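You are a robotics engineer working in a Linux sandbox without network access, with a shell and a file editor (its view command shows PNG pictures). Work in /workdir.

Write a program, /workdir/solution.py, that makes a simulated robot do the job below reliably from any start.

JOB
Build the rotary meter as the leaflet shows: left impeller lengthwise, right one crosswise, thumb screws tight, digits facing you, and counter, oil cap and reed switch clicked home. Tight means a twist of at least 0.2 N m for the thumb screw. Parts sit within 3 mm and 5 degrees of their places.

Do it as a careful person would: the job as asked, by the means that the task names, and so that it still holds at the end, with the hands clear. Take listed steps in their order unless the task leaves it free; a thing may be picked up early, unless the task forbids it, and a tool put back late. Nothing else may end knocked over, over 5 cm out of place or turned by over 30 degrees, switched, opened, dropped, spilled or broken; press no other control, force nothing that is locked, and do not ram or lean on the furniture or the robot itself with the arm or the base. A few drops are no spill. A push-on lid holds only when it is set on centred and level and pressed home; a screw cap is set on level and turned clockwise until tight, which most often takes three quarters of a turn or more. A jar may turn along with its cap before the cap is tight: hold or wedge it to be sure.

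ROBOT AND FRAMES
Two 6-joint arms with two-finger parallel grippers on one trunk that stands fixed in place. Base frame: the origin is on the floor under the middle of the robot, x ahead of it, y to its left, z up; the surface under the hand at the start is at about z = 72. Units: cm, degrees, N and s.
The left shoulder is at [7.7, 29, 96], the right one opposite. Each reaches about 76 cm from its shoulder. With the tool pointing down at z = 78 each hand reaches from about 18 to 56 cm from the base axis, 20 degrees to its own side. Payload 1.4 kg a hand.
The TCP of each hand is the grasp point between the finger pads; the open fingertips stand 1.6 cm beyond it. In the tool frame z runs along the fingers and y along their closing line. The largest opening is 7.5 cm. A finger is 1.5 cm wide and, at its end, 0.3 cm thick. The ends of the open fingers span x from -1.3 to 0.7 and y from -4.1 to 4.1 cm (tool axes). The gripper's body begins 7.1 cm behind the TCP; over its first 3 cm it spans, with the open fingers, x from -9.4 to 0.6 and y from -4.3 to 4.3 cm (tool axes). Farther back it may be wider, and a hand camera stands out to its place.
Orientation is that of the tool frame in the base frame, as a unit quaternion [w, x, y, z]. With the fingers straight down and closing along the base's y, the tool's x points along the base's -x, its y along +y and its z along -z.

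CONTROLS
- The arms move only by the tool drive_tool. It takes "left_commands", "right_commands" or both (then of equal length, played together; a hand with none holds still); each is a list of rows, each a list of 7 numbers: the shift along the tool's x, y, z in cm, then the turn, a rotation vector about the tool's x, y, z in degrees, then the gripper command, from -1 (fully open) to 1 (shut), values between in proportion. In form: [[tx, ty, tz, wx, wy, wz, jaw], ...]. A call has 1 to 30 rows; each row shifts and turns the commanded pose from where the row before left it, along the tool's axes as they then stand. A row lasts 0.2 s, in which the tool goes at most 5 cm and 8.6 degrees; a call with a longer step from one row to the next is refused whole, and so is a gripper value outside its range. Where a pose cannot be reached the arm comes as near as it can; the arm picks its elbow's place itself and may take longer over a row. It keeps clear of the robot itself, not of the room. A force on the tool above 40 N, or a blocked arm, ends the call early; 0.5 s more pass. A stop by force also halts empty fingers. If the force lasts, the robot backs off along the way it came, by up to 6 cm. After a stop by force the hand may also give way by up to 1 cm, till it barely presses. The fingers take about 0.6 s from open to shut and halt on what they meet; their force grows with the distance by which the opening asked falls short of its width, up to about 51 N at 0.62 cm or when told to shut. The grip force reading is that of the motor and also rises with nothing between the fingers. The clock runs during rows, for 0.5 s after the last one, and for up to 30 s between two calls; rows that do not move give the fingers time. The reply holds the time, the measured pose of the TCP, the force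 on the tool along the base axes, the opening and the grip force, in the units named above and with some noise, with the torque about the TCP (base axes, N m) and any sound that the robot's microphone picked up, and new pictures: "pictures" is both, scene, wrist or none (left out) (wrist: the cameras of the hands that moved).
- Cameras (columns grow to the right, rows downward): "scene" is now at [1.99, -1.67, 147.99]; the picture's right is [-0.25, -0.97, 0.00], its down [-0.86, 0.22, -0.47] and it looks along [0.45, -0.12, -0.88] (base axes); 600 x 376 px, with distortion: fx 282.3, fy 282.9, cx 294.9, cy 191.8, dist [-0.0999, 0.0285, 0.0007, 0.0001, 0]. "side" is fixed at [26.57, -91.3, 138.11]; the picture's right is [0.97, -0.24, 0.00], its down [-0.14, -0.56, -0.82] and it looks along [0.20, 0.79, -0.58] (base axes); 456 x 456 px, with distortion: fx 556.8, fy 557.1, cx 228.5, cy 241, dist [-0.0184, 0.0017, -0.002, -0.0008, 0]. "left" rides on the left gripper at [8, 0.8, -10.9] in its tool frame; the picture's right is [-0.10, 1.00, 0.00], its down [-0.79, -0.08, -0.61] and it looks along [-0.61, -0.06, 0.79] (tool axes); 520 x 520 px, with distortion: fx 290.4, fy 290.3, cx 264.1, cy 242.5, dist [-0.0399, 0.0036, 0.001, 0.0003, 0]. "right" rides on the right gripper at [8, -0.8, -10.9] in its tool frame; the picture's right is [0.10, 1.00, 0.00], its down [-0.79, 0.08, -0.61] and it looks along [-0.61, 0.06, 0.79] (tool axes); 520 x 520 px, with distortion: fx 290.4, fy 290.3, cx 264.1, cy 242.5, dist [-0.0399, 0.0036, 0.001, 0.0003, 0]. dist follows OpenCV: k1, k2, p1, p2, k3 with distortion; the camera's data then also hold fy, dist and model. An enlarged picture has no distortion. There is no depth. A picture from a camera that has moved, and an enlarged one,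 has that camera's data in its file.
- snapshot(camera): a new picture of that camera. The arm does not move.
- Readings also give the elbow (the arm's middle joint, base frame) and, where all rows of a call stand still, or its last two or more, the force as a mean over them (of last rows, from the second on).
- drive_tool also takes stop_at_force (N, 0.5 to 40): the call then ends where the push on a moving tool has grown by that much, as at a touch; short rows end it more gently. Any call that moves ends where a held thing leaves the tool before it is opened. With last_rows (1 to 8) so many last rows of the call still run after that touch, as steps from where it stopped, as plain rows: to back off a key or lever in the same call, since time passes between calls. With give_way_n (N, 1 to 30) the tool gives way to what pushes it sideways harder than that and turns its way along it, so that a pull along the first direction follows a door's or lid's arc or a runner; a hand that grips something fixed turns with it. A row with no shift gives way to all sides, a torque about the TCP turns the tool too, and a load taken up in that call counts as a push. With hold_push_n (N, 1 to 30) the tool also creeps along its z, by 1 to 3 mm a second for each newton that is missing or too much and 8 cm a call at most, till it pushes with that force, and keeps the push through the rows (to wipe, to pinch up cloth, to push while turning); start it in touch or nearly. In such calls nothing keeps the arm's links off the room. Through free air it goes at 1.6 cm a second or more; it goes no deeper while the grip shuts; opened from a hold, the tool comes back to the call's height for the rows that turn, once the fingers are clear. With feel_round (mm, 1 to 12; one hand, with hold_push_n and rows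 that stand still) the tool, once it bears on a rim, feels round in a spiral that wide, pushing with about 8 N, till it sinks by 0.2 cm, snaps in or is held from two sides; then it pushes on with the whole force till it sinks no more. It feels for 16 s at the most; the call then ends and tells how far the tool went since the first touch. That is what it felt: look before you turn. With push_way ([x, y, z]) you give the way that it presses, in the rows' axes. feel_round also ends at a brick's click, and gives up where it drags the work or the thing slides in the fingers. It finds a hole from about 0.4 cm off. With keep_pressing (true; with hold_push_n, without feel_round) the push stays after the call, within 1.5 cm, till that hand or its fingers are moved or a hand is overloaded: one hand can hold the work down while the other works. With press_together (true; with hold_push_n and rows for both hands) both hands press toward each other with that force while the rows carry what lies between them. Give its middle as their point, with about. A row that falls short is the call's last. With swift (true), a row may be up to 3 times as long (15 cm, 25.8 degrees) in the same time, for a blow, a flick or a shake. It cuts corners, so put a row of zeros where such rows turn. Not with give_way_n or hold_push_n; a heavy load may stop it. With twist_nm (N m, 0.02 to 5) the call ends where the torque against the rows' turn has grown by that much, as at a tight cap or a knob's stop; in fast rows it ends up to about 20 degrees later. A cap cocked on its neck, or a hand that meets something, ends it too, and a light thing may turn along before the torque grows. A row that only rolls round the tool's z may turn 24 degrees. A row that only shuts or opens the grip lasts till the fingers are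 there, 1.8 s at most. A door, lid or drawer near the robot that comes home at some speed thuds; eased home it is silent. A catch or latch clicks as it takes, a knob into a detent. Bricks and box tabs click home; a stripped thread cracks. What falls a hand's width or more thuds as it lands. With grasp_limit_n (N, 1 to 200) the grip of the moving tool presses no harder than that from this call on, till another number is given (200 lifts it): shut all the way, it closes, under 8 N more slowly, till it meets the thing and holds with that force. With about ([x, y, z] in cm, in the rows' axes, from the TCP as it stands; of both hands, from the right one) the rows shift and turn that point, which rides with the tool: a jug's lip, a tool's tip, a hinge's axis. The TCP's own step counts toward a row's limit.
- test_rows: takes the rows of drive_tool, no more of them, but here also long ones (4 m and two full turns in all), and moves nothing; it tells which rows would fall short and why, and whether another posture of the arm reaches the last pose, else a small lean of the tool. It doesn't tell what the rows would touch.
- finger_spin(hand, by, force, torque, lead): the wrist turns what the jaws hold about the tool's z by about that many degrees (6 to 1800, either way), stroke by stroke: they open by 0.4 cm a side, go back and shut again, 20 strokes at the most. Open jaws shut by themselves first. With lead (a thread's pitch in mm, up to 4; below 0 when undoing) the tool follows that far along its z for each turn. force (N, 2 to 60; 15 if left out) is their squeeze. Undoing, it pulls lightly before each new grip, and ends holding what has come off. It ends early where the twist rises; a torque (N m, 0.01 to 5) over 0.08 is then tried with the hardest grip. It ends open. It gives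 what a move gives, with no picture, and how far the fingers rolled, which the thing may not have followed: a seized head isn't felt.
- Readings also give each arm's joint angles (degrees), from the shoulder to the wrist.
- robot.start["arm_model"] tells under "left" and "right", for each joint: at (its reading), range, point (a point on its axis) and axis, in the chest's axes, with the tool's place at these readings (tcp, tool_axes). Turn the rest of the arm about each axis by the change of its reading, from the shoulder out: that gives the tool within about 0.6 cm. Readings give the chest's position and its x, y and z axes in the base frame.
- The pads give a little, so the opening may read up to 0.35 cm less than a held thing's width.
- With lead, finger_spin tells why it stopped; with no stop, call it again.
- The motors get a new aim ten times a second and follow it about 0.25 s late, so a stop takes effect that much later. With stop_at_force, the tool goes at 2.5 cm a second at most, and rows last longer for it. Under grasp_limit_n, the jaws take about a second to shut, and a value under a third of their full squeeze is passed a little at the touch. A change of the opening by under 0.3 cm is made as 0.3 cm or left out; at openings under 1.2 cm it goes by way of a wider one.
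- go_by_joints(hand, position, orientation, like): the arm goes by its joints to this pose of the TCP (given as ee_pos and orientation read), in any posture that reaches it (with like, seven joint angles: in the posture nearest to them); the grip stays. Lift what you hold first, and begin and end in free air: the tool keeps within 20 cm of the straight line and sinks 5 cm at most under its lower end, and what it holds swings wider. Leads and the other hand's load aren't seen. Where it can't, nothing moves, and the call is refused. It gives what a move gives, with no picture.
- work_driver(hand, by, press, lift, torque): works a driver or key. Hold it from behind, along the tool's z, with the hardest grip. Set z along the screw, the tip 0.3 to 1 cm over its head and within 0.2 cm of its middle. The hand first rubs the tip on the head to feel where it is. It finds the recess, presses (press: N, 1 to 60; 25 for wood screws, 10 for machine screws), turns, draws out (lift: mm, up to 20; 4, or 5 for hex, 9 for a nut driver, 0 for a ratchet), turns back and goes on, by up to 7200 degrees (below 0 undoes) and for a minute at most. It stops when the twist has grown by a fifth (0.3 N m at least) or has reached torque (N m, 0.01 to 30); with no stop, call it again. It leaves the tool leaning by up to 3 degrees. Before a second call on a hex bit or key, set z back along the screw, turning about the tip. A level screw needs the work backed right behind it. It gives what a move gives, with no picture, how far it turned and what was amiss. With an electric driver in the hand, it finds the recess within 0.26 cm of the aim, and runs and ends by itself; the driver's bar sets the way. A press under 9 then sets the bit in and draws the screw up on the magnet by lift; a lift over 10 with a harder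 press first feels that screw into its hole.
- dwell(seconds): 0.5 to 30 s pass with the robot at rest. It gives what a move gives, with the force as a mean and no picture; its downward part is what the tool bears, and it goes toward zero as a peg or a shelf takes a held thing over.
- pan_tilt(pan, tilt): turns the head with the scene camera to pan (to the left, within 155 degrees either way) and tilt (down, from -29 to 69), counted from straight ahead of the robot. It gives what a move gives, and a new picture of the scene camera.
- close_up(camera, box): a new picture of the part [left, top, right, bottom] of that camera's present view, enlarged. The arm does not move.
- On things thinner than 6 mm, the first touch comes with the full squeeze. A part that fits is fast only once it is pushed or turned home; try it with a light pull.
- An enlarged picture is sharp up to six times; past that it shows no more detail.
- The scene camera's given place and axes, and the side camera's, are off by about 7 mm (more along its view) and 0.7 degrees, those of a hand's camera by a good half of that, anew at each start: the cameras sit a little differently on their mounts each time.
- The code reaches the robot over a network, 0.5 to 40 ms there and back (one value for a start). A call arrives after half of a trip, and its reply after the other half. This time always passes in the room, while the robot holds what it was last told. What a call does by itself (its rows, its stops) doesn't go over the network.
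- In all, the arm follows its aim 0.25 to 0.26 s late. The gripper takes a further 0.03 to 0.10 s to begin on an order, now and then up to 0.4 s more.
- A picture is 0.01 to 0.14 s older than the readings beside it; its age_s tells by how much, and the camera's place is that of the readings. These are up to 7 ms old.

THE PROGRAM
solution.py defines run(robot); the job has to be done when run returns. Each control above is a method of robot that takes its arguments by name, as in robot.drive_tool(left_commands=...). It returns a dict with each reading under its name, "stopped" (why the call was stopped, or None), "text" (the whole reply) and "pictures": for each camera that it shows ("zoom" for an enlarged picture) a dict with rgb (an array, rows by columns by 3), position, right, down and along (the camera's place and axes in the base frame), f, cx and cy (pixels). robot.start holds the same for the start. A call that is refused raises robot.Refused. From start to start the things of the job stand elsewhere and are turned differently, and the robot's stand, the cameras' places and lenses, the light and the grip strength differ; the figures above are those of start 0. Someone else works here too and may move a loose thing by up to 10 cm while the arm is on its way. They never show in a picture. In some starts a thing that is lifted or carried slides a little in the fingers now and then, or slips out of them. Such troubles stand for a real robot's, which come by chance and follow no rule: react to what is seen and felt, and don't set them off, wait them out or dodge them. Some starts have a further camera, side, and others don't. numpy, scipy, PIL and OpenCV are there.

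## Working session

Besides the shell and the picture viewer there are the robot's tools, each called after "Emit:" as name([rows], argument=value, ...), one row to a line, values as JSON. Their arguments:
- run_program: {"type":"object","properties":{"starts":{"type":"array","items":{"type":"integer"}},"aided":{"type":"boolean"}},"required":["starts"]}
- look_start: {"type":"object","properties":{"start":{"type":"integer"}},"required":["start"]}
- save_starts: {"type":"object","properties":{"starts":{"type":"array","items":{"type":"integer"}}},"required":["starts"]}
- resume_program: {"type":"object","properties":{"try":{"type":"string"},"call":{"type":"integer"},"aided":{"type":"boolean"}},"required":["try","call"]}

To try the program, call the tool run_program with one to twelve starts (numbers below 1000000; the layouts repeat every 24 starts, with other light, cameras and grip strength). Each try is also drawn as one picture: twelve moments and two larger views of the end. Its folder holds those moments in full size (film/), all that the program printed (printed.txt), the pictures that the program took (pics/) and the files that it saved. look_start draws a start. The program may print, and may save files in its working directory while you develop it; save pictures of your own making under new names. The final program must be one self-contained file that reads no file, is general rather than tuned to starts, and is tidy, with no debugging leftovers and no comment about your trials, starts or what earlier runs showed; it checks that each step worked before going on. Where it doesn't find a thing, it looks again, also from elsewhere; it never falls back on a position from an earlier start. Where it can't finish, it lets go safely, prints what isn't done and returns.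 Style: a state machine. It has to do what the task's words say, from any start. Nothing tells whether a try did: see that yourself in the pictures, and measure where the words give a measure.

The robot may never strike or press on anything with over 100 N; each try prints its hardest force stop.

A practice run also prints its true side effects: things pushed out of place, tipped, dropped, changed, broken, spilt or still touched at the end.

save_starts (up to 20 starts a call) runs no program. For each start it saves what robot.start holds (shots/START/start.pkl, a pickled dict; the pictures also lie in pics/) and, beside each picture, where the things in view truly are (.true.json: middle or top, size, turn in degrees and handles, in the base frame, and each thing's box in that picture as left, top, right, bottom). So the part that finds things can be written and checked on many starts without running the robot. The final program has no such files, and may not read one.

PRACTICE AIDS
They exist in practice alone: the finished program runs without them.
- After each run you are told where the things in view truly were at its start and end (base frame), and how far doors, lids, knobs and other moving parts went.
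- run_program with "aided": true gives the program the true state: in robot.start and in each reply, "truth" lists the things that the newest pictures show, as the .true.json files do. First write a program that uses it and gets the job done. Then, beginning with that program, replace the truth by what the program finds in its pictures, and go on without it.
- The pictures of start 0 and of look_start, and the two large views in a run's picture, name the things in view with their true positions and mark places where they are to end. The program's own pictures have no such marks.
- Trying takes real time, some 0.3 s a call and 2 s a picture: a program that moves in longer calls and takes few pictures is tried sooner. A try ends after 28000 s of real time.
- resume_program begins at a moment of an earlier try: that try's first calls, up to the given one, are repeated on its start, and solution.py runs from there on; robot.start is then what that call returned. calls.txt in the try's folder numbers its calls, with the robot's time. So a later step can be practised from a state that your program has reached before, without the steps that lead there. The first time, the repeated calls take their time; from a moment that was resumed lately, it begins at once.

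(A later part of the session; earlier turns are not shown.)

```bash
cd /workdir && cat src/g_arm.py
```

```text
# ---------------------------------------------------------------------------
# Driving an arm whose soft joints trail their aims by a band of friction
# ---------------------------------------------------------------------------

class Mishap(Exception):
    """A step did not work as it should."""


class Stopped(Mishap):
    """A move ended early."""


def eased(count):
    """Shares of a way, from just after 0 to 1, with a soft start and end."""
    return (1 - np.cos(np.linspace(0, np.pi, int(count) + 2)[1:])) / 2


def between(start, end, shares):
    gap = gap_between(start, end)
    return np.array([pose(start[:3, 3] + share * gap[:3], nudge(share * gap)[:3, :3] @ start[:3, :3])
                     for share in shares])


class Arm:
    """q holds the joints as the motors read them; joints and pose are where they are believed to be."""

    HALF_BAND = np.array([0.5, 1.97, 0.85, 1.11, 1.25, 0.88]) * DEG
    SAG = np.array([0.0, -0.36, -0.15, -0.18, 0.0, 0.0]) * DEG
    LEARNING = np.array([0.3, 0.25, 0.2, 0.6, 0.6, 0.6])
    USUAL_POSTURE = np.array([0, 33, 104, 43, 0, 0]) * DEG
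    USUAL_REACH, BAND_PER_REACH, FLEX = 46.6, 0.016, 0.07
    BACKLASH = np.array([0.06, 0, 0, 0, 0.06, 0.05]) * DEG
    STIFFNESS = np.array([8000, 8000, 8000, 1000, 1000, 1000])       # N cm per radian
    MOST_STRAIN = 9.5 * DEG
    PLAY = np.diag((np.array([0.1, 0.12, 0.15, 0.2, 0.15, 0.2]) * DEG) ** 2)
    ROW_SHIFT, ROW_TURN, MOST_ROWS = 4.9, 8.4 * DEG, 30

    def __init__(self, robot, side, belief):
        self.robot, self.side, self.belief = robot, side, belief
        self.linkage = Linkage(robot.start, side)
        self.reply = robot.start
        self.q = self.aim = self._read_joints()
        self.parking = np.array([-70 * self.linkage.mirror, -18, 110, 70, 0, 0]) * DEG
        self.forward = np.zeros(6, int)     # the way that each joint went last
        self.learned = np.zeros((2, 6))     # what each joint lags beyond the usual, backward and forward
        self.jaw = -1.0
        self.held = None
        self.adrift = True                  # the commanded pose may differ from the aim
        self.heard_click = False
        self.offsets, self.play = np.zeros(6), np.zeros(6)
        ways = np.linalg.inv(self.linkage.jacobian(self.USUAL_POSTURE))
        self.offset_slot = belief.add(ways @ doubt(0.4, 3) @ ways.T + 9 * self.PLAY, self.offsets.__iadd__)
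        self.play_slot = belief.add(self.PLAY, self.play.__iadd__)
        mount = inverse(self.linkage.tool(self.q)) @ stated_camera(robot.start["pictures"][side])
        self.camera = Camera(robot, side, belief, mount, doubt((0.35, 0.35, 0.45), 0.4), self)
        self.fingers = Thing(belief, Kind("fingers", fingers_shape(WIDEST)))
        self.fingers.put(np.eye(4), doubt(0.01, 0.05), self)

    def reading(self, name):
        return self.reply[f"{self.side}_{name}"]

    def _read_joints(self):
        """The joint readings, refined by the finer reading of the tool's position."""
        q = self.linkage.from_reading(self.reading("joint angles"))
        rows = self.linkage.jacobian(q)[:3]
        miss = self.reading("ee_pos") - self.linkage.tool(q)[:3, 3]
        return q + rows.T @ np.linalg.solve(rows @ rows.T + 400 * np.eye(3), miss)

    @property
    def width(self):
        return self.reading("width")

    @property
    def joints(self):
        slack = self.FLEX * (self.aim - self.q - self.SAG) + self.BACKLASH * (2 * self.forward - 1)
        return self.q + self.offsets + self.play - slack

    @property
    def pose(self):
        return self.linkage.tool(self.joints)

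    def jacobian(self):
        rows = np.zeros((6, len(self.belief.covariance)))
        rows[:, self.offset_slot] = rows[:, self.play_slot] = self.linkage.jacobian(
            self.joints, inverse(self.pose)[:3, 3])
        return rows

    def margin(self, tools):
        """How far the joints can turn, from some tool poses, till they end or the hand meets the robot."""
        q, hand = self.linkage.joints(tools), Hand(WIDEST, self.linkage.mirror)
        read = self.linkage.tool(q - self.offsets)
        deck = length(np.maximum(apply(read, np.vstack([hand.tips, hand.corners]))[..., ::2] - DECK_EDGE, 0))
        room = np.minimum(deck.min(1) - 2, length(apply(read, hand.camera[:3, 3]) - self.linkage.base) - 10)
        return np.min([self.linkage.margin(q), self.linkage.margin(q - self.offsets) + 2 * DEG, room / 10], 0)

    def _half_band(self, q):
        reach = length(self.linkage.frames(q)[4][:2, 3] - self.linkage.base[:2])
        return self.HALF_BAND * [1, 1 + self.BAND_PER_REACH * (reach - self.USUAL_REACH), 1, 1, 1, 1]

    def _strain(self, q, point, forces):
        """By how much the aims must lead the joints for a point of the tool to exert a force."""
        return forces @ self.linkage.jacobian(q, point)[..., :3, :] / self.STIFFNESS

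    def strength(self, q, point):
        """How hard a point of the tool can push down before the arm counts as blocked."""
        return self.MOST_STRAIN / abs(self._strain(q, point, UP)).max(-1)

    def _sag(self, q):
        return self.SAG + self._strain(q, PINCH, UP * (self.held.kind.weight if self.held else 0))

    def note(self, reply):
        self.reply, before = reply, self.q
        self.q = self._read_joints()
        kept = np.exp(-np.sqrt(max(abs(self.q - before).max() - 0.1 * DEG, 0) / (40 * DEG)))
        self.belief.reset(self.play_slot, self.PLAY, kept)
        self.play *= kept
        self.learned *= np.sqrt(kept)
        self.fingers.shape = fingers_shape(self.width)
        self.heard_click |= bool(re.search("heard:.*(snap|click)", reply["text"]))

    def send(self, aims, **options):
        """Commands a row of joint aims."""
        aims = np.clip(aims, self.linkage.LOW - self.linkage.BEYOND, self.linkage.HIGH + self.linkage.BEYOND)
        places = [self.linkage.tool(self.aim)]
        for goal in self.linkage.tool(aims):
            gap = gap_between(places[-1], goal)
            parts = 1 + int(max(length(gap[:3]) / self.ROW_SHIFT, length(gap[3:]) / self.ROW_TURN))
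            places.extend(between(places[-1], goal, np.arange(1, parts + 1) / parts))
        steps = [step_of(inverse(a) @ b) for a, b in zip(places, places[1:])]
        rows = [np.r_[step[:3], step[3:] / DEG, self.jaw].tolist() for step in steps]
        for first in range(0, len(rows), self.MOST_ROWS):
            commands = {f"{self.side}_commands": rows[first:first + self.MOST_ROWS]}
            self.note(self.robot.drive_tool(**commands, **options))
            if self.reply["stopped"] or "out of reach" in self.reply["text"]:
                self.aim, self.adrift = self.q, True
                raise Stopped(f"the {self.side} arm was stopped: {self.reply['stopped'] or 'out of reach'}")
        self.aim = aims[-1]

    def anchor(self):
        """Makes sure of the commanded pose; where that is refused, a little farther out and up."""
        for away in (0, 2, 5):
            tool = shift(away, 0, away) @ self.linkage.tool(self.q + self._sag(self.q))
            aim = np.clip(self.linkage.joints(tool), self.linkage.LOW, self.linkage.HIGH)
            tool = self.linkage.tool(aim)
            quaternion = np.roll(Rotation.from_matrix(tool[:3, :3]).as_quat(), 1).tolist()
            with contextlib.suppress(self.robot.Refused):
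                self.note(self.robot.go_by_joints(hand=self.side, position=tool[:3, 3].tolist(), orientation=quaternion,
                                                  like=list(self.reading("joint angles"))))
                self.aim, self.adrift = aim, False
                return

    def follow(self, path, rest=2, free=True, **options):
        """Takes the joints along a path, each led by its lag.

        In free air the lags are then learned anew and taken off, so that no joint creeps on.
        """
        if self.adrift:
            self.anchor()
        start, reached, aim, aims = self.q, self.joints, self.aim, []
        joints, asked = np.arange(6), np.zeros(6, bool)
        for goal in path:
            moves = abs(goal - reached) > 0.06 * DEG
            self.forward = np.where(moves, goal > reached, self.forward)
            way, sag = 2 * self.forward - 1, self._sag(goal)
            lag = sag + way * self._half_band(goal) + self.learned[self.forward, joints]
            aim = np.where(moves, goal - self.offsets - self.play + lag + way * self.BACKLASH, aim)
            reached, asked = np.where(moves, goal, reached), asked | moves
            aims.append(aim)
        meant = np.where(asked, aim - lag, start)
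        self.send(aims + [aim] * rest + [meant + sag] * free, **options)
        if free and rest:
            gains = self.LEARNING * asked * np.where(abs(meant - start) < 8 * DEG, 1, 0.3)
            self.learned[self.forward, joints] += gains * np.clip(meant - self.q, -0.6 * DEG, 0.6 * DEG)
            self.learned = np.clip(self.learned, -0.7 * DEG, 0.7 * DEG)

    def ease(self, *goals, pace=0.9, **options):
        """Makes a short move through some joint positions, at so many degrees a row."""
        stops = [self.joints, *goals]
        self.follow([a + share * (b - a) for a, b in zip(stops, stops[1:])
                     for share in eased(1 + abs(b - a).max() / (pace * DEG))], **options)

    def press(self, force, point, shake=0.0):
        """Pushes down with a point of the tool, with so many newtons; shake pushes round sideways too."""
        angles = np.linspace(0, 4 * np.pi, 16)
        shares = np.r_[0.2, 0.4, 0.6, 0.8, np.ones(len(angles) * bool(shake) + 3)]
        forces = -force * np.outer(shares, UP)
        if shake:
            forces[4:-3, :2] = shake * np.c_[np.cos(angles), np.sin(angles)]
        strain, band = self._strain(self.joints, point, forces), self._half_band(self.q)
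        self.send(self.q + self._sag(self.q) + strain + band * np.tanh(strain / (0.5 * band)))

    def relax(self):
        slack = self.q + self._sag(self.q)
        self.send(np.linspace(self.aim, slack, 3 + int(abs(slack - self.aim).max() / (1.5 * DEG)))[1:])

    def open_to(self, width):
        """Sets the opening that the next rows will ask for."""
        self.jaw = float(1 - 2 * np.clip(width / WIDEST, 0, 1))

    def work_fingers(self, width, **options):
        self.open_to(width)
        self.send([self.q + self._sag(self.q)] * 5, **options)


class Descent:
    """Short moves of a point of the tool along the plumb line over its goal.

    Swing and elbow break loose with a jerk. They are set once, and the rest is left to the shoulder and
    the wrist. goal is a function that gives the tool's pose at the goal, as it is believed at the time.
    For empty fingers of which one overhangs the other, the line leans with them.
    """

    def __init__(self, arm, goal, point, roll=False):
        self.arm, self.goal, self.point = arm, goal, point
        self.fine = [1, 3, 4, 5] if roll else [1, 3, 4]
        across = goal()[:3, 1] * (not arm.held)
        self.way = (UP - across[2] * across) / (1 - across[2] ** 2)

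    def _miss(self, q, height=0.0):
        return gap_between(self.arm.linkage.tool(q) @ pose(self.point),
                           pose(height * self.way) @ self.goal() @ pose(self.point))

    def _solve(self, q, height, used):
        q = np.array(q)
        weights = np.r_[1, 1, 1, np.multiply((1, 1, 2), 5 in used)]
        for _ in range(4):
            rows = weights[:, None] * self.arm.linkage.jacobian(q, self.point)[:, used]
            q[used] += np.linalg.lstsq(rows, weights * self._miss(q, height), rcond=None)[0]
        return q

    @property
    def height(self):
        return -self._miss(self.arm.joints)[2]

    def ideal(self, height, level=0.0):
        """Joints at a height, with swing and elbow as they should be at a level."""
        return self._solve(self.arm.linkage.joints(pose(level * self.way) @ self.goal()), height, self.fine)

    def plumb(self, height):
        """Joints at a height, with swing and elbow as they are."""
        return self._solve(self.arm.joints, height, self.fine)

    def dipped(self, height):
        """Joints at a height that is reached by the shoulder alone."""
        return self._solve(self.arm.joints, height, [1])

    def square(self, height, level, degrees):
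        """Sets swing and elbow, at a height, so that the tool will be turned right at a level."""
        for _ in range(3):
            miss = self._miss(self.plumb(level))[3:] / DEG
            if length(miss[:2]) < degrees and abs(miss[2]) < 4 * degrees:
                break
            self.arm.ease(self.ideal(height, level))

    def line_up(self, level, above, look, tolerance, *via):
        """Goes so far above a level that the shoulder alone will take the point down onto the line there."""
        start = self._solve(self.plumb(level), level + above, [1])
        self.arm.ease(*via, start)
        if not 0.2 * above < self.height - level < above + 0.5:
            self.arm.ease(start)
        for count in range(3):
            look()
            if not self.trim(level, tolerance * (1 + 0.3 * count), 5 - count):
                break

    def trim(self, level, tolerance, tries):
        """Corrects the lining up by the wrist. Tells whether that was needed."""
        for count in range(tries):
            wanted, now = self.plumb(level), self.arm.joints
            if length(self._miss(self.dipped(level), level)[:3]) < tolerance and abs(wanted[5] - now[5]) < 0.6 * DEG:
                return count > 0
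            wanted[1] = now[1]
            self.arm.follow([wanted])
        return True
```

```bash
cd /workdir && cat src/h_plan.py
```

```text
# ---------------------------------------------------------------------------
# Planning: which hand takes a part how, and by what way it goes
# ---------------------------------------------------------------------------

DOWN = pose(rotation=np.diag([-1.0, 1.0, -1.0]))
YAWS = np.arange(0, 360, 10)
LEAST_ROOM, AMPLE_ROOM = 0.2, 1.2       # between an open finger and the part


class Grasps:
    """All ways to hold a kind of part: one row for each grip and pitch, one column for each yaw.

    spare tells by how much fingers that come from the side may stay back, and still reach past the part's axis.
    """

    def __init__(self, kind):
        rows = [self._row(kind, grip, pitch * DEG) for grip in kind.grips for pitch in grip.pitches]
        self.frames, self.grips, self.spare, self.costs = map(np.array, zip(*rows))
        self.period = len(YAWS) // kind.folds if kind.folds else 1

    @staticmethod
    def _row(kind, grip, pitch):
        frames = turn("z", YAWS * DEG) @ grip.frame @ turn("y", -pitch) @ DOWN @ pose(-PINCH)
        skin = apply(inverse(frames), kind.shape.skin[::3])
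        fingers, rest = Hand(grip.width).distances(skin)
        room = np.where(abs(skin[..., 1]) > grip.width / 2 + 0.1, fingers, 1).min(1)
        fits = (room > 0.12) & (rest.min(1) > 1.2) & np.isin(YAWS, grip.yaws or YAWS)
        spare = 0.6 + (0.55 * abs(np.cos(pitch)) - 0.22) / abs(np.sin(pitch)) if abs(pitch) > 44 * DEG else 0.01
        return frames, grip, spare, np.where(fits, grip.cost + 30 * np.maximum(0.3 - room, 0), np.inf)


@functools.cache
def grasps_of(kind):
    return Grasps(kind)


def off_the_table(tools, hand):
    """Tool poses, drawn back along their z as far as it takes for the fingertips to clear the table."""
    sunk = np.maximum(TABLE + 0.03 - apply(tools, hand.tips)[..., 2].min(-1), 0)
    raised = np.array(tools)
    raised[..., :3, 3] += tools[..., :3, 2] * (sunk / np.minimum(tools[..., 2, 2], -0.1))[..., None]
    return raised


def skewed(tools, angle):
    """Tool poses, turned about the plumb line through the point that pinches."""
    turned = turn("z", angle) @ tools
    turned[..., :3, 3] += apply(tools - turned, PINCH)
    return turned


def tightness(room, scale):
    """The cost of having only so much room."""
    return np.where(room > 0.02, (scale / np.maximum(room, 0.02)) ** 2, np.inf)


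class Clutter:
    """What stands on the table, as points of its skin; shunned are tool poses at which something has failed."""

    CELL, CORNER, CELLS = 0.5, np.array([-40.0, -100.0]), (300, 400)

    def __init__(self, points, shunned=()):
        self.points, self.shunned = points, shunned
        heights = np.full(self.CELLS, TABLE, np.float32)
        heights[:int((DECK_FRONT + 1 - self.CORNER[0]) / self.CELL)] = DECK_TOP + 1
        np.maximum.at(heights, self._cells(points), points[:, 2])
        self.tops = cv2.morphologyEx(heights, cv2.MORPH_CLOSE, np.ones((5, 5), np.uint8))
        self.heights = cv2.dilate(heights, cv2.getStructuringElement(cv2.MORPH_ELLIPSE, (11, 11)))

    def including(self, points):
        return Clutter(np.vstack([self.points, points]), self.shunned)

    def _cells(self, points):
        cells = np.clip((points[..., :2] - self.CORNER) / self.CELL, 0, np.subtract(self.CELLS, 1)).astype(int)
        return cells[..., 0], cells[..., 1]

    def height_near(self, points):
        return self.heights[self._cells(points)]

    def covers(self, points):
        return self.tops[self._cells(points)] > np.maximum(points[..., 2], TABLE + 0.3)

    def blockage(self, eyes, targets):
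        """For about how many cm each line of sight runs through things."""
        return self.covers(np.linspace(targets, eyes, 50)[4:]).mean(0) * length(eyes - targets)

    def clearances(self, tools, hand):
        """For each tool pose and the way down to it, the room round the fingers and round the rest of the hand."""
        away = self.points - tools[:, :3, 3].mean(0)
        near = self.points[length(away[:, :2]) < 19]
        rooms = np.full(len(tools), 9.0), apply(tools, hand.corners)[..., 2].min(1) - TABLE
        for rise in (0.0, 2.5):
            distances = hand.distances(apply(inverse(tools), near - rise * UP).astype(np.float32))
            rooms = [np.minimum(room, gaps.min(1, initial=9)) for room, gaps in zip(rooms, distances)]
            near = near[near[:, 2] > tools[:, 2, 3].min()]
        return rooms

    def room(self, points, above=0.2):
        """How far, seen from above, points lie from all that rises higher than so much over the table."""
        return KDTree(self.points[self.points[:, 2] > TABLE + above, :2]).query(points[..., :2])[0]

    def opening(self, tool, width):
        """How wide to open the fingers round a part: as wide as the things next to it allow."""
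        room = self.clearances(tool[None], Hand(width + 2 * LEAST_ROOM))[0][0]
        most = AMPLE_ROOM if abs(tool[2, 1]) < 0.1 else 1.5 * LEAST_ROOM
        return min(width + 2 * np.clip(LEAST_ROOM + 0.6 * room, LEAST_ROOM, most), WIDEST)

    def route(self, arm, goal, clearance=2.0):
        """Joints from where the arm is to the goal's, raised over whatever lies between."""
        linkage = arm.linkage
        tools = linkage.tool(np.linspace(arm.joints, goal, 60))
        hands = [Hand(width, linkage.mirror) for width in (arm.width, WIDEST * (1 - arm.jaw) / 2)]
        points = np.vstack([part for hand in hands for part in (hand.tips, hand.corners)])
        if arm.held:
            points = np.vstack([points, apply(arm.held.frame, arm.held.shape.skin[::5])])
        swept = apply(tools, points)
        level = tools[:, 2, 3] + np.maximum((self.height_near(swept) + clearance - swept[..., 2]).max(1), 0)
        level = maximum_filter1d(level, 15)
        raised = tools.copy()
        raised[:, 2, 3] = np.minimum(np.maximum.accumulate(level), np.maximum.accumulate(level[::-1])[::-1])
        path = linkage.joints(np.array([tools[0], *raised, tools[-1]]), min(arm.joints[2], goal[2], linkage.STRETCHED))
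        return timed(linkage, path, 14 if arm.held else 19)


def timed(linkage, path, speed):
    """Rows along a path of joints, with a soft start and end; speed is in cm/s."""
    tools = linkage.tool(path)
    gaps = np.array([gap_between(a, b) for a, b in zip(tools, tools[1:])])
    slowness = 1 + np.maximum(linkage.STRETCHED - path[1:, 2], 0) / (12 * DEG)
    run = np.r_[0, np.cumsum(slowness * np.maximum(length(gaps[:, :3]), 25 * length(gaps[:, 3:])))]
    steps = np.convolve(np.ones(1 + int(run[-1] / (0.2 * speed))), (1, 3, 3, 2, 0.7))
    marks = np.cumsum(steps) / steps.sum() * run[-1]
    return np.array([np.interp(marks, run, angles) for angles in path.T]).T


class Access:
    """The cost of each grasp, by each arm, of a part at a frame, to which the hand goes down from rise above.

    The room that a row of grasps has among the clutter is counted in only when that row is checked.
    """

    def __init__(self, arms, clutter, kind, frame, rise=2.5, push=0.0, skew=0.0):
        self.arms, self.clutter, self.grasps, self.rise, self.skew = arms, clutter, grasps_of(kind), rise, skew
        self.tools = skewed(frame @ self.grasps.frames, skew)
        self.costs = np.full((len(arms), *self.grasps.costs.shape), np.inf)
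        self.checked = set()
        usable = np.isfinite(self.grasps.costs) & (self.tools[..., 2, 2] < -0.2)
        tools = self.tools[usable]
        pitch, lean = -np.arcsin(tools[:, 2, :2].T) / DEG
        awkward = self.grasps.costs[usable] / 2 + ((pitch - 8) / 50) ** 2 + (lean / 25) ** 2 + 6 * abs(skew)
        for tool in clutter.shunned:
            awkward += 1.5 * np.exp(-(((tools - tool) * (3, 3, 3, 0.3)) ** 2).sum((1, 2)))
        for arm, costs in zip(arms, self.costs):
            margin = np.minimum(arm.margin(tools), arm.margin(shift(z=rise) @ tools))
            cramped = np.where(margin > 0, 1.5 * np.exp(-abs(margin) / (10 * DEG)), np.inf)
            q = arm.linkage.joints(tools)
            stretched = (np.maximum(60 - q[:, 2] / DEG, 0) / 14) ** 3
            weak = 0.3 * np.maximum(push - arm.strength(q, PINCH), 0) if push else 0
            costs[usable] = awkward + cramped + stretched + weak

    def check(self, side, row):
        """Tells whether the row was still to be checked."""
        costs = self.costs[side, row]
        usable = np.isfinite(costs)
        if (side, row) in self.checked or not usable.any():
            return False
        self.checked.add((side, row))
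        hand = Hand(self.grasps.grips[row].span(self.skew) + 2 * LEAST_ROOM, self.arms[side].linkage.mirror)
        tools = off_the_table(self.tools[row, usable], hand)
        drawn_back = length((tools - self.tools[row, usable])[:, :3, 3]) / self.grasps.spare[row]
        tips = apply(tools, hand.tips)[..., 2].min(1) - TABLE
        fingers, rest = self.clutter.clearances(tools, hand)
        looking = shift(z=max(self.rise - 2.3, 0.2)) @ tools
        hidden = self.clutter.blockage(apply(looking, hand.camera[:3, 3]), apply(looking, PINCH))
        costs[usable] += (np.where(drawn_back < 1, 3 * drawn_back ** 2, np.inf) + np.clip(2 * hidden - 1, 0, 6)
                          + tightness(tips + 0.05, 0.08) + tightness(fingers, 0.25) + tightness(rest, 0.9))
        return True

    def least(self):
        while self.check(*np.unravel_index(self.costs.argmin(), self.costs.shape)[:2]):
            pass
        return self.costs.min()


@dataclass
class Plan:
    """A hand takes a part with the tool at grasp in the part's frame, and sets it at a place, turned by spin."""

    cost: float
    arm: Arm
    part: Thing
    grasp: np.ndarray
    grip: Grip
    place: Place
    spin: np.ndarray
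    skew: float = 0.0           # the fingers come down askew by this angle, and turn the part as they close
    sweep: np.ndarray = None    # or it shoves the part there, with the tool at these poses in the part's frame


def cheapest(plans):
    return min(plans, key=lambda plan: plan.cost)


def plan_strokes(arms, clutter, meter, screw, place):
    """The hold at which each stroke on a screw begins, and the angle that the hand can turn from there."""
    access = Access(arms, clutter, screw.kind, meter @ place.frame)
    columns = range(3, 13)
    while True:
        totals = np.array([sum(np.roll(access.costs, k, 2) for k in range(count + 1)) / (count + 1) + 30 / count
                           for count in columns])
        widest, side, row, first = np.unravel_index(totals.argmin(), totals.shape)
        if not access.check(side, row):
            break
    spin = turn("z", yaw_of(inverse(meter) @ screw.pose))
    grasp = inverse(spin) @ access.grasps.frames[row, first]
    plan = Plan(totals.min(), arms[side], screw, grasp, access.grasps.grips[row], place, spin)
    return plan, YAWS[columns[widest]] * DEG


class Planner:
    """Finds the cheapest way to bring a part to a place: at once, or by first moving it to where it is handier."""

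    DETOUR, SHOVE = 3.0, 2.0

    def __init__(self, arms, clutter, meter, part):
        self.arms, self.clutter, self.meter, self.part = arms, clutter, meter, part
        self.grasps = grasps_of(part.kind)
        self.taking = Access(arms, clutter, part.kind, part.pose)
        if part.shape.radius < 2.5 and abs(part.pose[2, 2]) < 0.2 and self.taking.least() > 3:
            askew = [Access(arms, clutter, part.kind, part.pose, skew=skew * DEG) for skew in (-30, -15, 15, 30)]
            self.taking = min([self.taking, *askew], key=Access.least)

    def plan(self, place):
        setting = self._access(place)
        best = self._best(self.taking, setting, place)
        if best.cost > self.DETOUR + self.taking.least() + setting.least() + 0.7:
            best = cheapest([best, *self._detours(setting, place)])
        trouble = self.taking.least() if np.isfinite(best.cost) else np.inf
        shoves = self._shoves() if trouble > self.SHOVE + 1 else ()
        return cheapest([shove for shove in shoves if shove.cost < trouble] or [best])

    def _shoves(self):
        """Ways to swing the part round with the closed fingers. Their cost counts in that of taking it then."""
        for lever, way in itertools.product(self.part.kind.levers, (-1, 1)):
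            end, pivot = apply(self.part.pose, (lever.end, lever.pivot))
            if max(end[2], pivot[2]) < TABLE + 1.5:
                start = end - way * (lever.half_width + 1.6) * unit(np.cross(UP, end - pivot))
                swings = pose(pivot) @ turn("z", way * np.arange(0, 121, 15) * DEG) @ pose(-pivot)
                yield from self._swings(swings @ self.part.pose, apply(swings, np.r_[start[:2], TABLE + 1.0]))

    def _swings(self, frames, spots):
        """The fingers begin a step short of the part, so they go a step farther than it does."""
        kind, clutter = self.part.kind, self.clutter
        skins = apply(frames, kind.shape.skin)
        taking = [min(Access(self.arms, clutter, kind, frame).least(), 20) for frame in frames]
        pushing = [Access(self.arms, clutter.including(skin), SPOT, pose(spot)) for skin, spot in zip(skins, spots)]
        for end in range(2, len(frames) - 1):
            while True:
                total = np.mean([access.costs for access in pushing[:end + 2]], 0)
                side, row, column = np.unravel_index(total.argmin(), total.shape)
                if not any([access.check(side, row) for access in pushing[:end + 2]]):
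                    break
            cost = self.SHOVE + total.min() / 2 + np.mean(taking[end - 1:end + 2])
            cost += 40 * clutter.covers(skins[:end + 1]).mean(1).max()
            sweep = inverse(self.part.pose) @ [access.tools[row, column] for access in pushing[:end + 2]]
            place = Place("mat", kind, inverse(self.meter) @ frames[end])
            yield Plan(cost, self.arms[side], self.part, sweep[0], SPOT.grips[0], place, np.eye(4), sweep=sweep)

    def _detours(self, setting, place):
        """Ways by a spare place, until one is found that can hardly be bettered."""
        least = self.DETOUR + self.taking.least() + setting.least()
        best = np.inf
        for count, spare in enumerate(self._spare_places()):
            if best <= least + 1 + 0.05 * count:
                return
            resting = self._access(spare)
            detour = self._best(self.taking, resting, spare)
            detour.cost += self.DETOUR + self._best(resting, setting, place).cost
            best = min(best, detour.cost)
            yield detour

    def _access(self, place):
        frame = shift(z=place.drop) @ self.meter @ place.frame
        return Access(self.arms, self.clutter, place.kind, frame, place.entry + 1.5, place.clicks)

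    def _best(self, taking, setting, place):
        """Grasps that differ by a turn after which the part looks the same are one and the same hold."""
        period = self.grasps.period
        ends = [end.costs.reshape(*end.costs.shape[:2], -1, period) for end in (taking, setting)]
        while True:
            total = ends[0].min(2) + ends[1].min(2)
            side, row, phase = np.unravel_index(total.argmin(), total.shape)
            if not (taking.check(side, row) or setting.check(side, row)):
                break
        first, last = (costs[side, row, :, phase].argmin() * period + phase for costs in ends)
        return Plan(total.min(), self.arms[side], self.part, self.grasps.frames[row, first], self.grasps.grips[row],
                    place, turn("z", (YAWS[last] - YAWS[first]) * DEG), taking.skew)

    def _spare_places(self):
        """Empty holes of the rack, then free spots of the mat that both hands reach well."""
        kind, room = self.part.kind, self.clutter.room
        for hole in kind.holes:
            if room(apply(self.meter, hole), RACK_TOP + 0.5) > length(kind.shape.corners[:, :2]).max() + 0.5:
                yield Place("rack", kind, shift(*hole), ((RACK_TOP - hole[2], 0),))
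        spots = np.array(list(itertools.product(range(-28, 29, 2), range(-18, 13, 2), (0,))))
        points = apply(self.meter, spots)
        awkward = np.max([abs(length((points - arm.linkage.base)[:, :2]) - 40) for arm in self.arms], 0)
        awkward += 5 * np.maximum(kind.shape.radius + 3 - room(points), 0)
        rest = kind.rests[bool(kind.holes)]
        for _ in range(5):
            spot = spots[awkward.argmin()]
            awkward[length(spots - spot) < 7] = np.inf
            for frame in turn("z", np.arange(0, 360, 30 if rest.lying or kind.folds else 360) * DEG) @ rest.frame:
                frame = pose(spot - apply(frame, kind.shape.middle) * (1, 1, 0)) @ frame
                if room(apply(self.meter @ frame, kind.shape.skin)).min() > 1.2:
                    yield Place("mat", kind, frame, leeway=0.6, push=0)
```

```bash
cd /workdir && cat src/j_transfer.py
```

```text
# ---------------------------------------------------------------------------
# One hand at work on one part
# ---------------------------------------------------------------------------

class Handling:
    """Gets the fingers round a part and off it again, and sees whether it sits at its place."""

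    def __init__(self, scene, plan):
        self.scene, self.plan = scene, plan
        self.arm, self.part, self.place = plan.arm, plan.part, plan.place
        self.width, self.opening = plan.grip.width, WIDEST

    @property
    def holding(self):
        return abs(self.arm.width - self.width) < 0.45 and self.arm.width > 0.15

    @property
    def seat(self):
        return self.scene.pose_of(self.place) @ self.plan.spin

    def goal(self):
        """Where the tool is bound for."""
        return self._tool_at_part()

    def _tool_at_part(self):
        return off_the_table(skewed(self.part.pose @ self.plan.grasp, self.plan.skew), Hand(self.opening))

    def _descent(self, goal, point):
        exact = self.part.kind.folds or abs(self.plan.grasp[2, 2]) < 0.8
        return Descent(self.arm, goal, point, roll=bool(exact))

    def _overhang(self, tool):
        """By how much the part rises over the fingertips."""
        return self.part.corners[:, 2].max() - apply(tool, Hand(self.opening).tips)[:, 2].min()

    def _look_at_part(self, margin=0.8, slack=0.25):
        turned = self.part.pose[:3, :3]
        return self.scene.look_at(self.arm, self.part, margin, doubt((slack, slack, 0.05), (1, 1, 13 * slack), turned))

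    def _insist_on_part(self):
        if not self._look_at_part():
            raise Mishap(f"the {self.part.kind.name} is no longer where it was")

    def _look_at_place(self):
        if self.place in LEAFLET_STEPS and not self.scene.look_at_meter(self.arm.camera):
            raise Mishap("the hand's camera does not see the meter")
        if self.place.name == "rack":
            self.scene.look_at(self.arm, self.scene.rack)

    def approach(self):
        """Hovers over the part. Tells whether it shows there."""
        arm, part, span = self.arm, self.part, self.plan.grip.span(self.plan.skew)
        self.scene.make_way_for(arm)
        arm.anchor()
        self.opening = self.scene.clutter(part).opening(skewed(part.pose @ self.plan.grasp, self.plan.skew), span)
        arm.open_to(span + 2 * AMPLE_ROOM)
        descent = self._descent(self._tool_at_part, PINCH)
        self.scene.travel(arm, descent.ideal(self._overhang(self._tool_at_part()) + 2.2))
        return self._look_at_part(1.8, 0.6)

    def surround(self):
        """Lowers the open fingers to both sides of the part; with little room, they line up over its top first."""
        descent, top = self._descent(self._tool_at_part, PINCH), self._overhang(self._tool_at_part())
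        room, via = (self.opening - self.plan.grip.span(self.plan.skew)) / 2, []
        self.arm.open_to(self.opening)
        descent.square(top + 1.7, 0, 1.5)
        if room < 0.9 * AMPLE_ROOM:
            descent.line_up(top, 0.7, self._insist_on_part, 0.07 + 0.25 * room)
            via = [descent.dipped(top - 0.2)]
        above = min(0.5, 0.1 + room) / (1 + 3 * length(descent.way[:2]))
        descent.line_up(0, above, self._insist_on_part, 0.1, *(via or [descent.plumb(top + 0.3)]))
        for _ in range(3):
            if descent.height > 0.13:
                self.arm.ease(descent.dipped(0))
        if descent.height > 0.35:
            raise Mishap(f"the fingers do not get down to the {self.part.kind.name}")

    def rise(self, height, point=PINCH, pace=0.9):
        start = self.arm.pose
        self.arm.ease(self._descent(lambda: start, point).plumb(height), pace=pace)

    def withdraw(self):
        self.rise(max(self._overhang(self.arm.pose), 0) + 1.2)

    def gap_to_seat(self):
        """Looks for the part at its place, and at the gates over it. Gives its shift and turn from there."""
        scene, part = self.scene, self.part
        self._look_at_place()
        for height in (0, *(height for height, _ in self.place.gates[::-1])):
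            frame = shift(z=height) @ inverse(scene.meter.pose) @ self.seat
            part.put(frame, doubt((0.06, 0.06, 0.15), (1.5, 1.5, 3)), scene.meter)
            if scene.look_at(self.arm, part, 1.2, doubt((0.15, 0.15, 0.6), (3, 3, 6))):
                return gap_between(self.seat, part.pose)
        return None

    def is_seated(self, gap):
        turned = abs(gap[5]) if self.part.kind.folds else 0
        high = 0.25 if self.place.drop or self.place.thread else 0.38
        return length(gap[:2]) < 0.27 and gap[2] < high and length(gap[3:5]) < 4.5 * DEG and turned < 4 * DEG


class Shove(Handling):
    """Swings a long part round on the table, with the closed fingers."""

    def sweep(self):
        arm, descent = self.arm, self._descent(self._tool_at_part, PINCH)
        self.opening = 0.0
        arm.work_fingers(self.opening)
        descent.line_up(0, 0.3, self._look_at_part, 0.25, descent.plumb(2))
        path = arm.linkage.joints(self.part.pose @ self.plan.sweep)
        self.part.frame, self.part.found = self.place.frame, False
        arm.follow(timed(arm.linkage, np.vstack([arm.joints, path]), 3), free=False)
        arm.ease((arm.joints + path[-2]) / 2)
        self.rise(3.5)


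def likeliest_spot(sight, misses):
    """Where to try next for a gate that was not at some spots. Pictures tell least along the line of sight."""
    def catches(spot):
        return np.exp(-(length(spots - spot) / 0.14) ** 4)

    spots = np.mgrid[-0.5:0.5:21j, -0.5:0.5:21j].reshape(2, -1).T
    spread = 0.1 ** 2 * np.eye(2) + 0.2 ** 2 * np.outer(sight, sight)
    odds = (1 + (spots @ np.linalg.inv(spread) * spots).sum(1)) ** -2.0
    for miss in misses:
        odds *= 1 - 0.9 * catches(miss)
    return spots[(catches(spots[:, None]) @ odds).argmax()]


class Transfer(Handling):
    """Takes a part and sets it at a place."""

    TRIES_AT_A_GATE = 8

    def __init__(self, scene, plan):
        super().__init__(scene, plan)
        self.hop = (0, 0)
        self.origin = None      # the tool's pose where it took the part
        self.lifts = 0

    def goal(self):
        return self._tool_at_place() if self.arm.held else self._tool_at_part()

    def _tool_at_place(self):
        return shift(*self.hop) @ self.seat @ inverse(self.part.frame)

    def _setting(self, level=0.0):
        return self._descent(self._tool_at_place, apply(self.part.frame, level * UP))

    def _slip(self, size):
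        """By how much the part may shift and turn about the point where it is pinched."""
        change = adjoint(inverse(self.part.frame) @ pose(PINCH))
        return size ** 2 * change @ doubt((0.06, 0.06, 0.06), (1.5, 2, 2)) @ change.T

    def _look_at_held(self):
        looks = (self.scene.look_at(self.arm, self.part, 0.25 * size, self._slip(size)) for size in (3, 8))
        if not self.holding or not any(looks):
            raise Mishap(f"the {self.part.kind.name} is not in the fingers as it was")

    def _look_at_both(self):
        self._look_at_held()
        self._look_at_place()

    def grip(self):
        arm, part, plan = self.arm, self.part, self.plan
        if plan.grip.advance:
            farther = pose(plan.grip.advance * part.pose[:3, 2]) @ self._tool_at_part()
            arm.ease(self._descent(lambda: farther, PINCH).plumb(0), pace=0.45, free=False)
        arm.work_fingers(0)
        if not self.holding:
            raise Mishap(f"the fingers missed the {part.kind.name}")
        part.frame = inverse(part.parent.pose) @ skewed(part.pose @ plan.grasp, plan.skew) @ inverse(plan.grasp)
        part.hand_to(arm)
        part.built, arm.held, self.origin = None, part, arm.pose
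        part.frame[1, 3] -= apply(part.frame @ plan.grasp, PINCH)[1]
        part.loosen(self._slip(1 + 3 * (abs(plan.skew) + plan.grip.advance)))

    def lift(self):
        self.lifts += 1
        self.rise(2.5, self.part.frame[:3, 3], 0.6)
        self._look_at_held()

    def carry(self):
        place = self.place
        self.hop = (0, 0)
        self.scene.travel(self.arm, self._setting().ideal(place.clear + 2, place.entry / 2))
        self.part.loosen(self._slip(0.3))
        self._look_at_both()

    def insert(self):
        place = self.place
        self._setting().square(place.clear + 1.6, 0.6 * place.entry, 1.0)
        for height, level in place.gates:
            self._thread(height, level)
        self.hop = (0, 0)
        if not place.clicks:
            self._sink()
        if place.play:
            self._centre()

    def _sink(self):
        place, arm, descent = self.place, self.arm, self._setting()
        for count in range(3):
            if descent.height > place.drop + 0.15:
                arm.ease(descent.plumb(place.drop or -0.2), pace=0.45, free=False)
            if place.push and descent.height > place.drop + min(place.leeway, 0.6):
                arm.press(place.push, descent.point, 2)
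            if descent.height < place.drop + place.leeway + 0.15 * count:
                return
        raise Mishap(f"the {place.kind.name} sticks {descent.height:.1f} cm above its place")

    def _centre(self):
        """Eases a piece up again, till it has been set down in the middle of its play."""
        descent = self._setting()
        tolerance = 0.3 if self.place.clicks else 0.09
        for count in range(3):
            self._look_at_both()
            gap, level = gap_between(self.seat, self.part.pose), descent.height
            if max(length(gap[:2]) / tolerance, abs(gap[5]) / (1.2 * DEG)) < 1.2 + 0.4 * count:
                return
            descent.line_up(level + 0.05, 0.3, self._look_at_both, tolerance)
            self.arm.ease(descent.dipped(level - 0.2), pace=0.45, free=False)

    def _thread(self, height, level):
        """Gets a level of the part through the gate at a height. Past the first gate it can't be swung aside."""
        place, arm = self.place, self.arm
        descent, misses = self._setting(level), []
        while len(misses) < self.TRIES_AT_A_GATE:
            self.hop = likeliest_spot(unit(apply(self.part.pose, level * UP) - arm.camera.pose[:3, 3])[:2], misses)
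            if height == place.entry:
                descent.line_up(height, 0.7, self._look_at_both, 0.07)
            else:
                arm.ease(descent.plumb(height + 0.5), pace=0.6)
                self._look_at_both()
                descent.trim(descent.height, 0.08, 3)
            arm.heard_click = False
            first = descent.dipped(height - 0.4) if height == place.entry else descent.plumb(height)
            arm.ease(first, descent.plumb(height - 0.85), free=False)
            if descent.height > height - 0.3:
                arm.press(min(place.push, 3), descent.point, 0 if place.kind is SCREW else 2)
            if descent.height < height - 0.3:
                return
            misses.append(apply(self.part.pose - self.seat, level * UP)[:2])
            arm.ease(descent.plumb(height + 1.0))
        raise Mishap(f"the {place.kind.name} does not go in")

    def press_home(self):
        place, arm, descent = self.place, self.arm, self._setting()
        if place.clicks:
            with contextlib.suppress(Stopped):
                for force in itertools.takewhile(lambda _: not arm.heard_click, (10, 15, 22, 30)):
                    arm.press(force, descent.point)
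        elif place.push and not place.drop and descent.height > 0.08:
            arm.press(place.push, descent.point)
        arm.relax()

    def is_seated(self, gap):
        return super().is_seated(gap) and (self.arm.heard_click or not self.place.clicks)

    def disown(self):
        self.part.hand_to(self.scene.meter)
        self.arm.held = None

    def release(self):
        self.opening = max(self.scene.clutter().opening(self.arm.pose, self.width), 1.5)
        self.disown()
        self.arm.work_fingers(self.opening)
        self.withdraw()

    def put_back(self):
        descent = self._descent(lambda: self.origin, PINCH)
        self.scene.travel(self.arm, descent.ideal(3))
        self.arm.ease(descent.plumb(0), pace=0.45, free=False)
        self.release()

    def tamp(self):
        """Presses a ring down its shaft, with a fingertip on each side of the shaft."""
        part, arm = self.part, self.arm
        tips = Hand(0).tips.mean(0)
        tool = pose(2 * part.shape.middle, self.plan.grasp[:3, :3]) @ pose(-tips)
        descent = self._descent(lambda: part.pose @ tool, tips)
        descent.line_up(0.3, 0.5, self._insist_on_part, 0.1)
        arm.work_fingers(1.3)
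        arm.ease(descent.plumb(-0.4), pace=0.45, free=False)
        arm.press(7, tips, 1)
        arm.work_fingers(self.opening)
        self.withdraw()


class Tightening(Handling):
    """Turns a thumb screw down, stroke by stroke. The grip is limited, so that the fingers slip before it strips."""

    PITCH, GRIP, TIGHT = 0.1, 38, 0.3       # cm, N, N m

    def __init__(self, scene, plan, sweep):
        super().__init__(scene, plan)
        self.sweep = sweep

    def _stroke(self, height, end, **options):
        """Turns the hand about the screw, up to a clockwise angle from where the strokes begin."""
        arm = self.arm
        start = -yaw_of(inverse(self.seat) @ arm.pose @ inverse(self.plan.grasp))
        tools = shift(z=height) @ self.seat @ turn("z", -np.linspace(start, end, 20)[1:]) @ self.plan.grasp
        path = timed(arm.linkage, np.vstack([arm.joints, arm.linkage.joints(tools)]), 17)
        arm.follow([arm.joints] * 2 + list(path), rest=1, free=False, **options)

    def _turn(self, height):
        """One stroke clockwise. Gives the twist that is read at its end."""
        self.arm.open_to(0)
        try:
            self._stroke(height, self.sweep, grasp_limit_n=self.GRIP, twist_nm=self.TIGHT)
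        except Stopped:
            if not re.search("twist|torque", self.arm.reply["stopped"] or ""):
                raise
            return np.inf
        if not self.holding:
            raise Mishap("the fingers have slipped off the thumb screw")
        return self.arm.reading("wrist_torque")[2]

    def turn_down(self):
        """Tells whether the twist has risen in two strokes running, or in three where that comes early."""
        sinks = self.PITCH * self.sweep / (2 * np.pi)
        height = np.clip(gap_between(self.seat, self.part.pose)[2], 0, self.place.thread)
        easy, hard = [0.1], 0
        for _ in range(int((height + 0.5) / sinks)):
            twist = self._turn(height)
            hard = hard + 1 if twist > np.median(easy) + 0.8 * self.TIGHT else 0
            if hard == 2 + (height > 0.15):
                return True
            if hard:
                self.arm.work_fingers(self.width + 1.6)
            else:
                easy.append(twist)
                height = max(height - sinks, 0)
                self.arm.open_to(self.width + 1.6)
            self._stroke(height, 0)
        return False

    def release(self):
        self.arm.work_fingers(self.opening, grasp_limit_n=UNLIMITED_GRIP)
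        self.withdraw()
```

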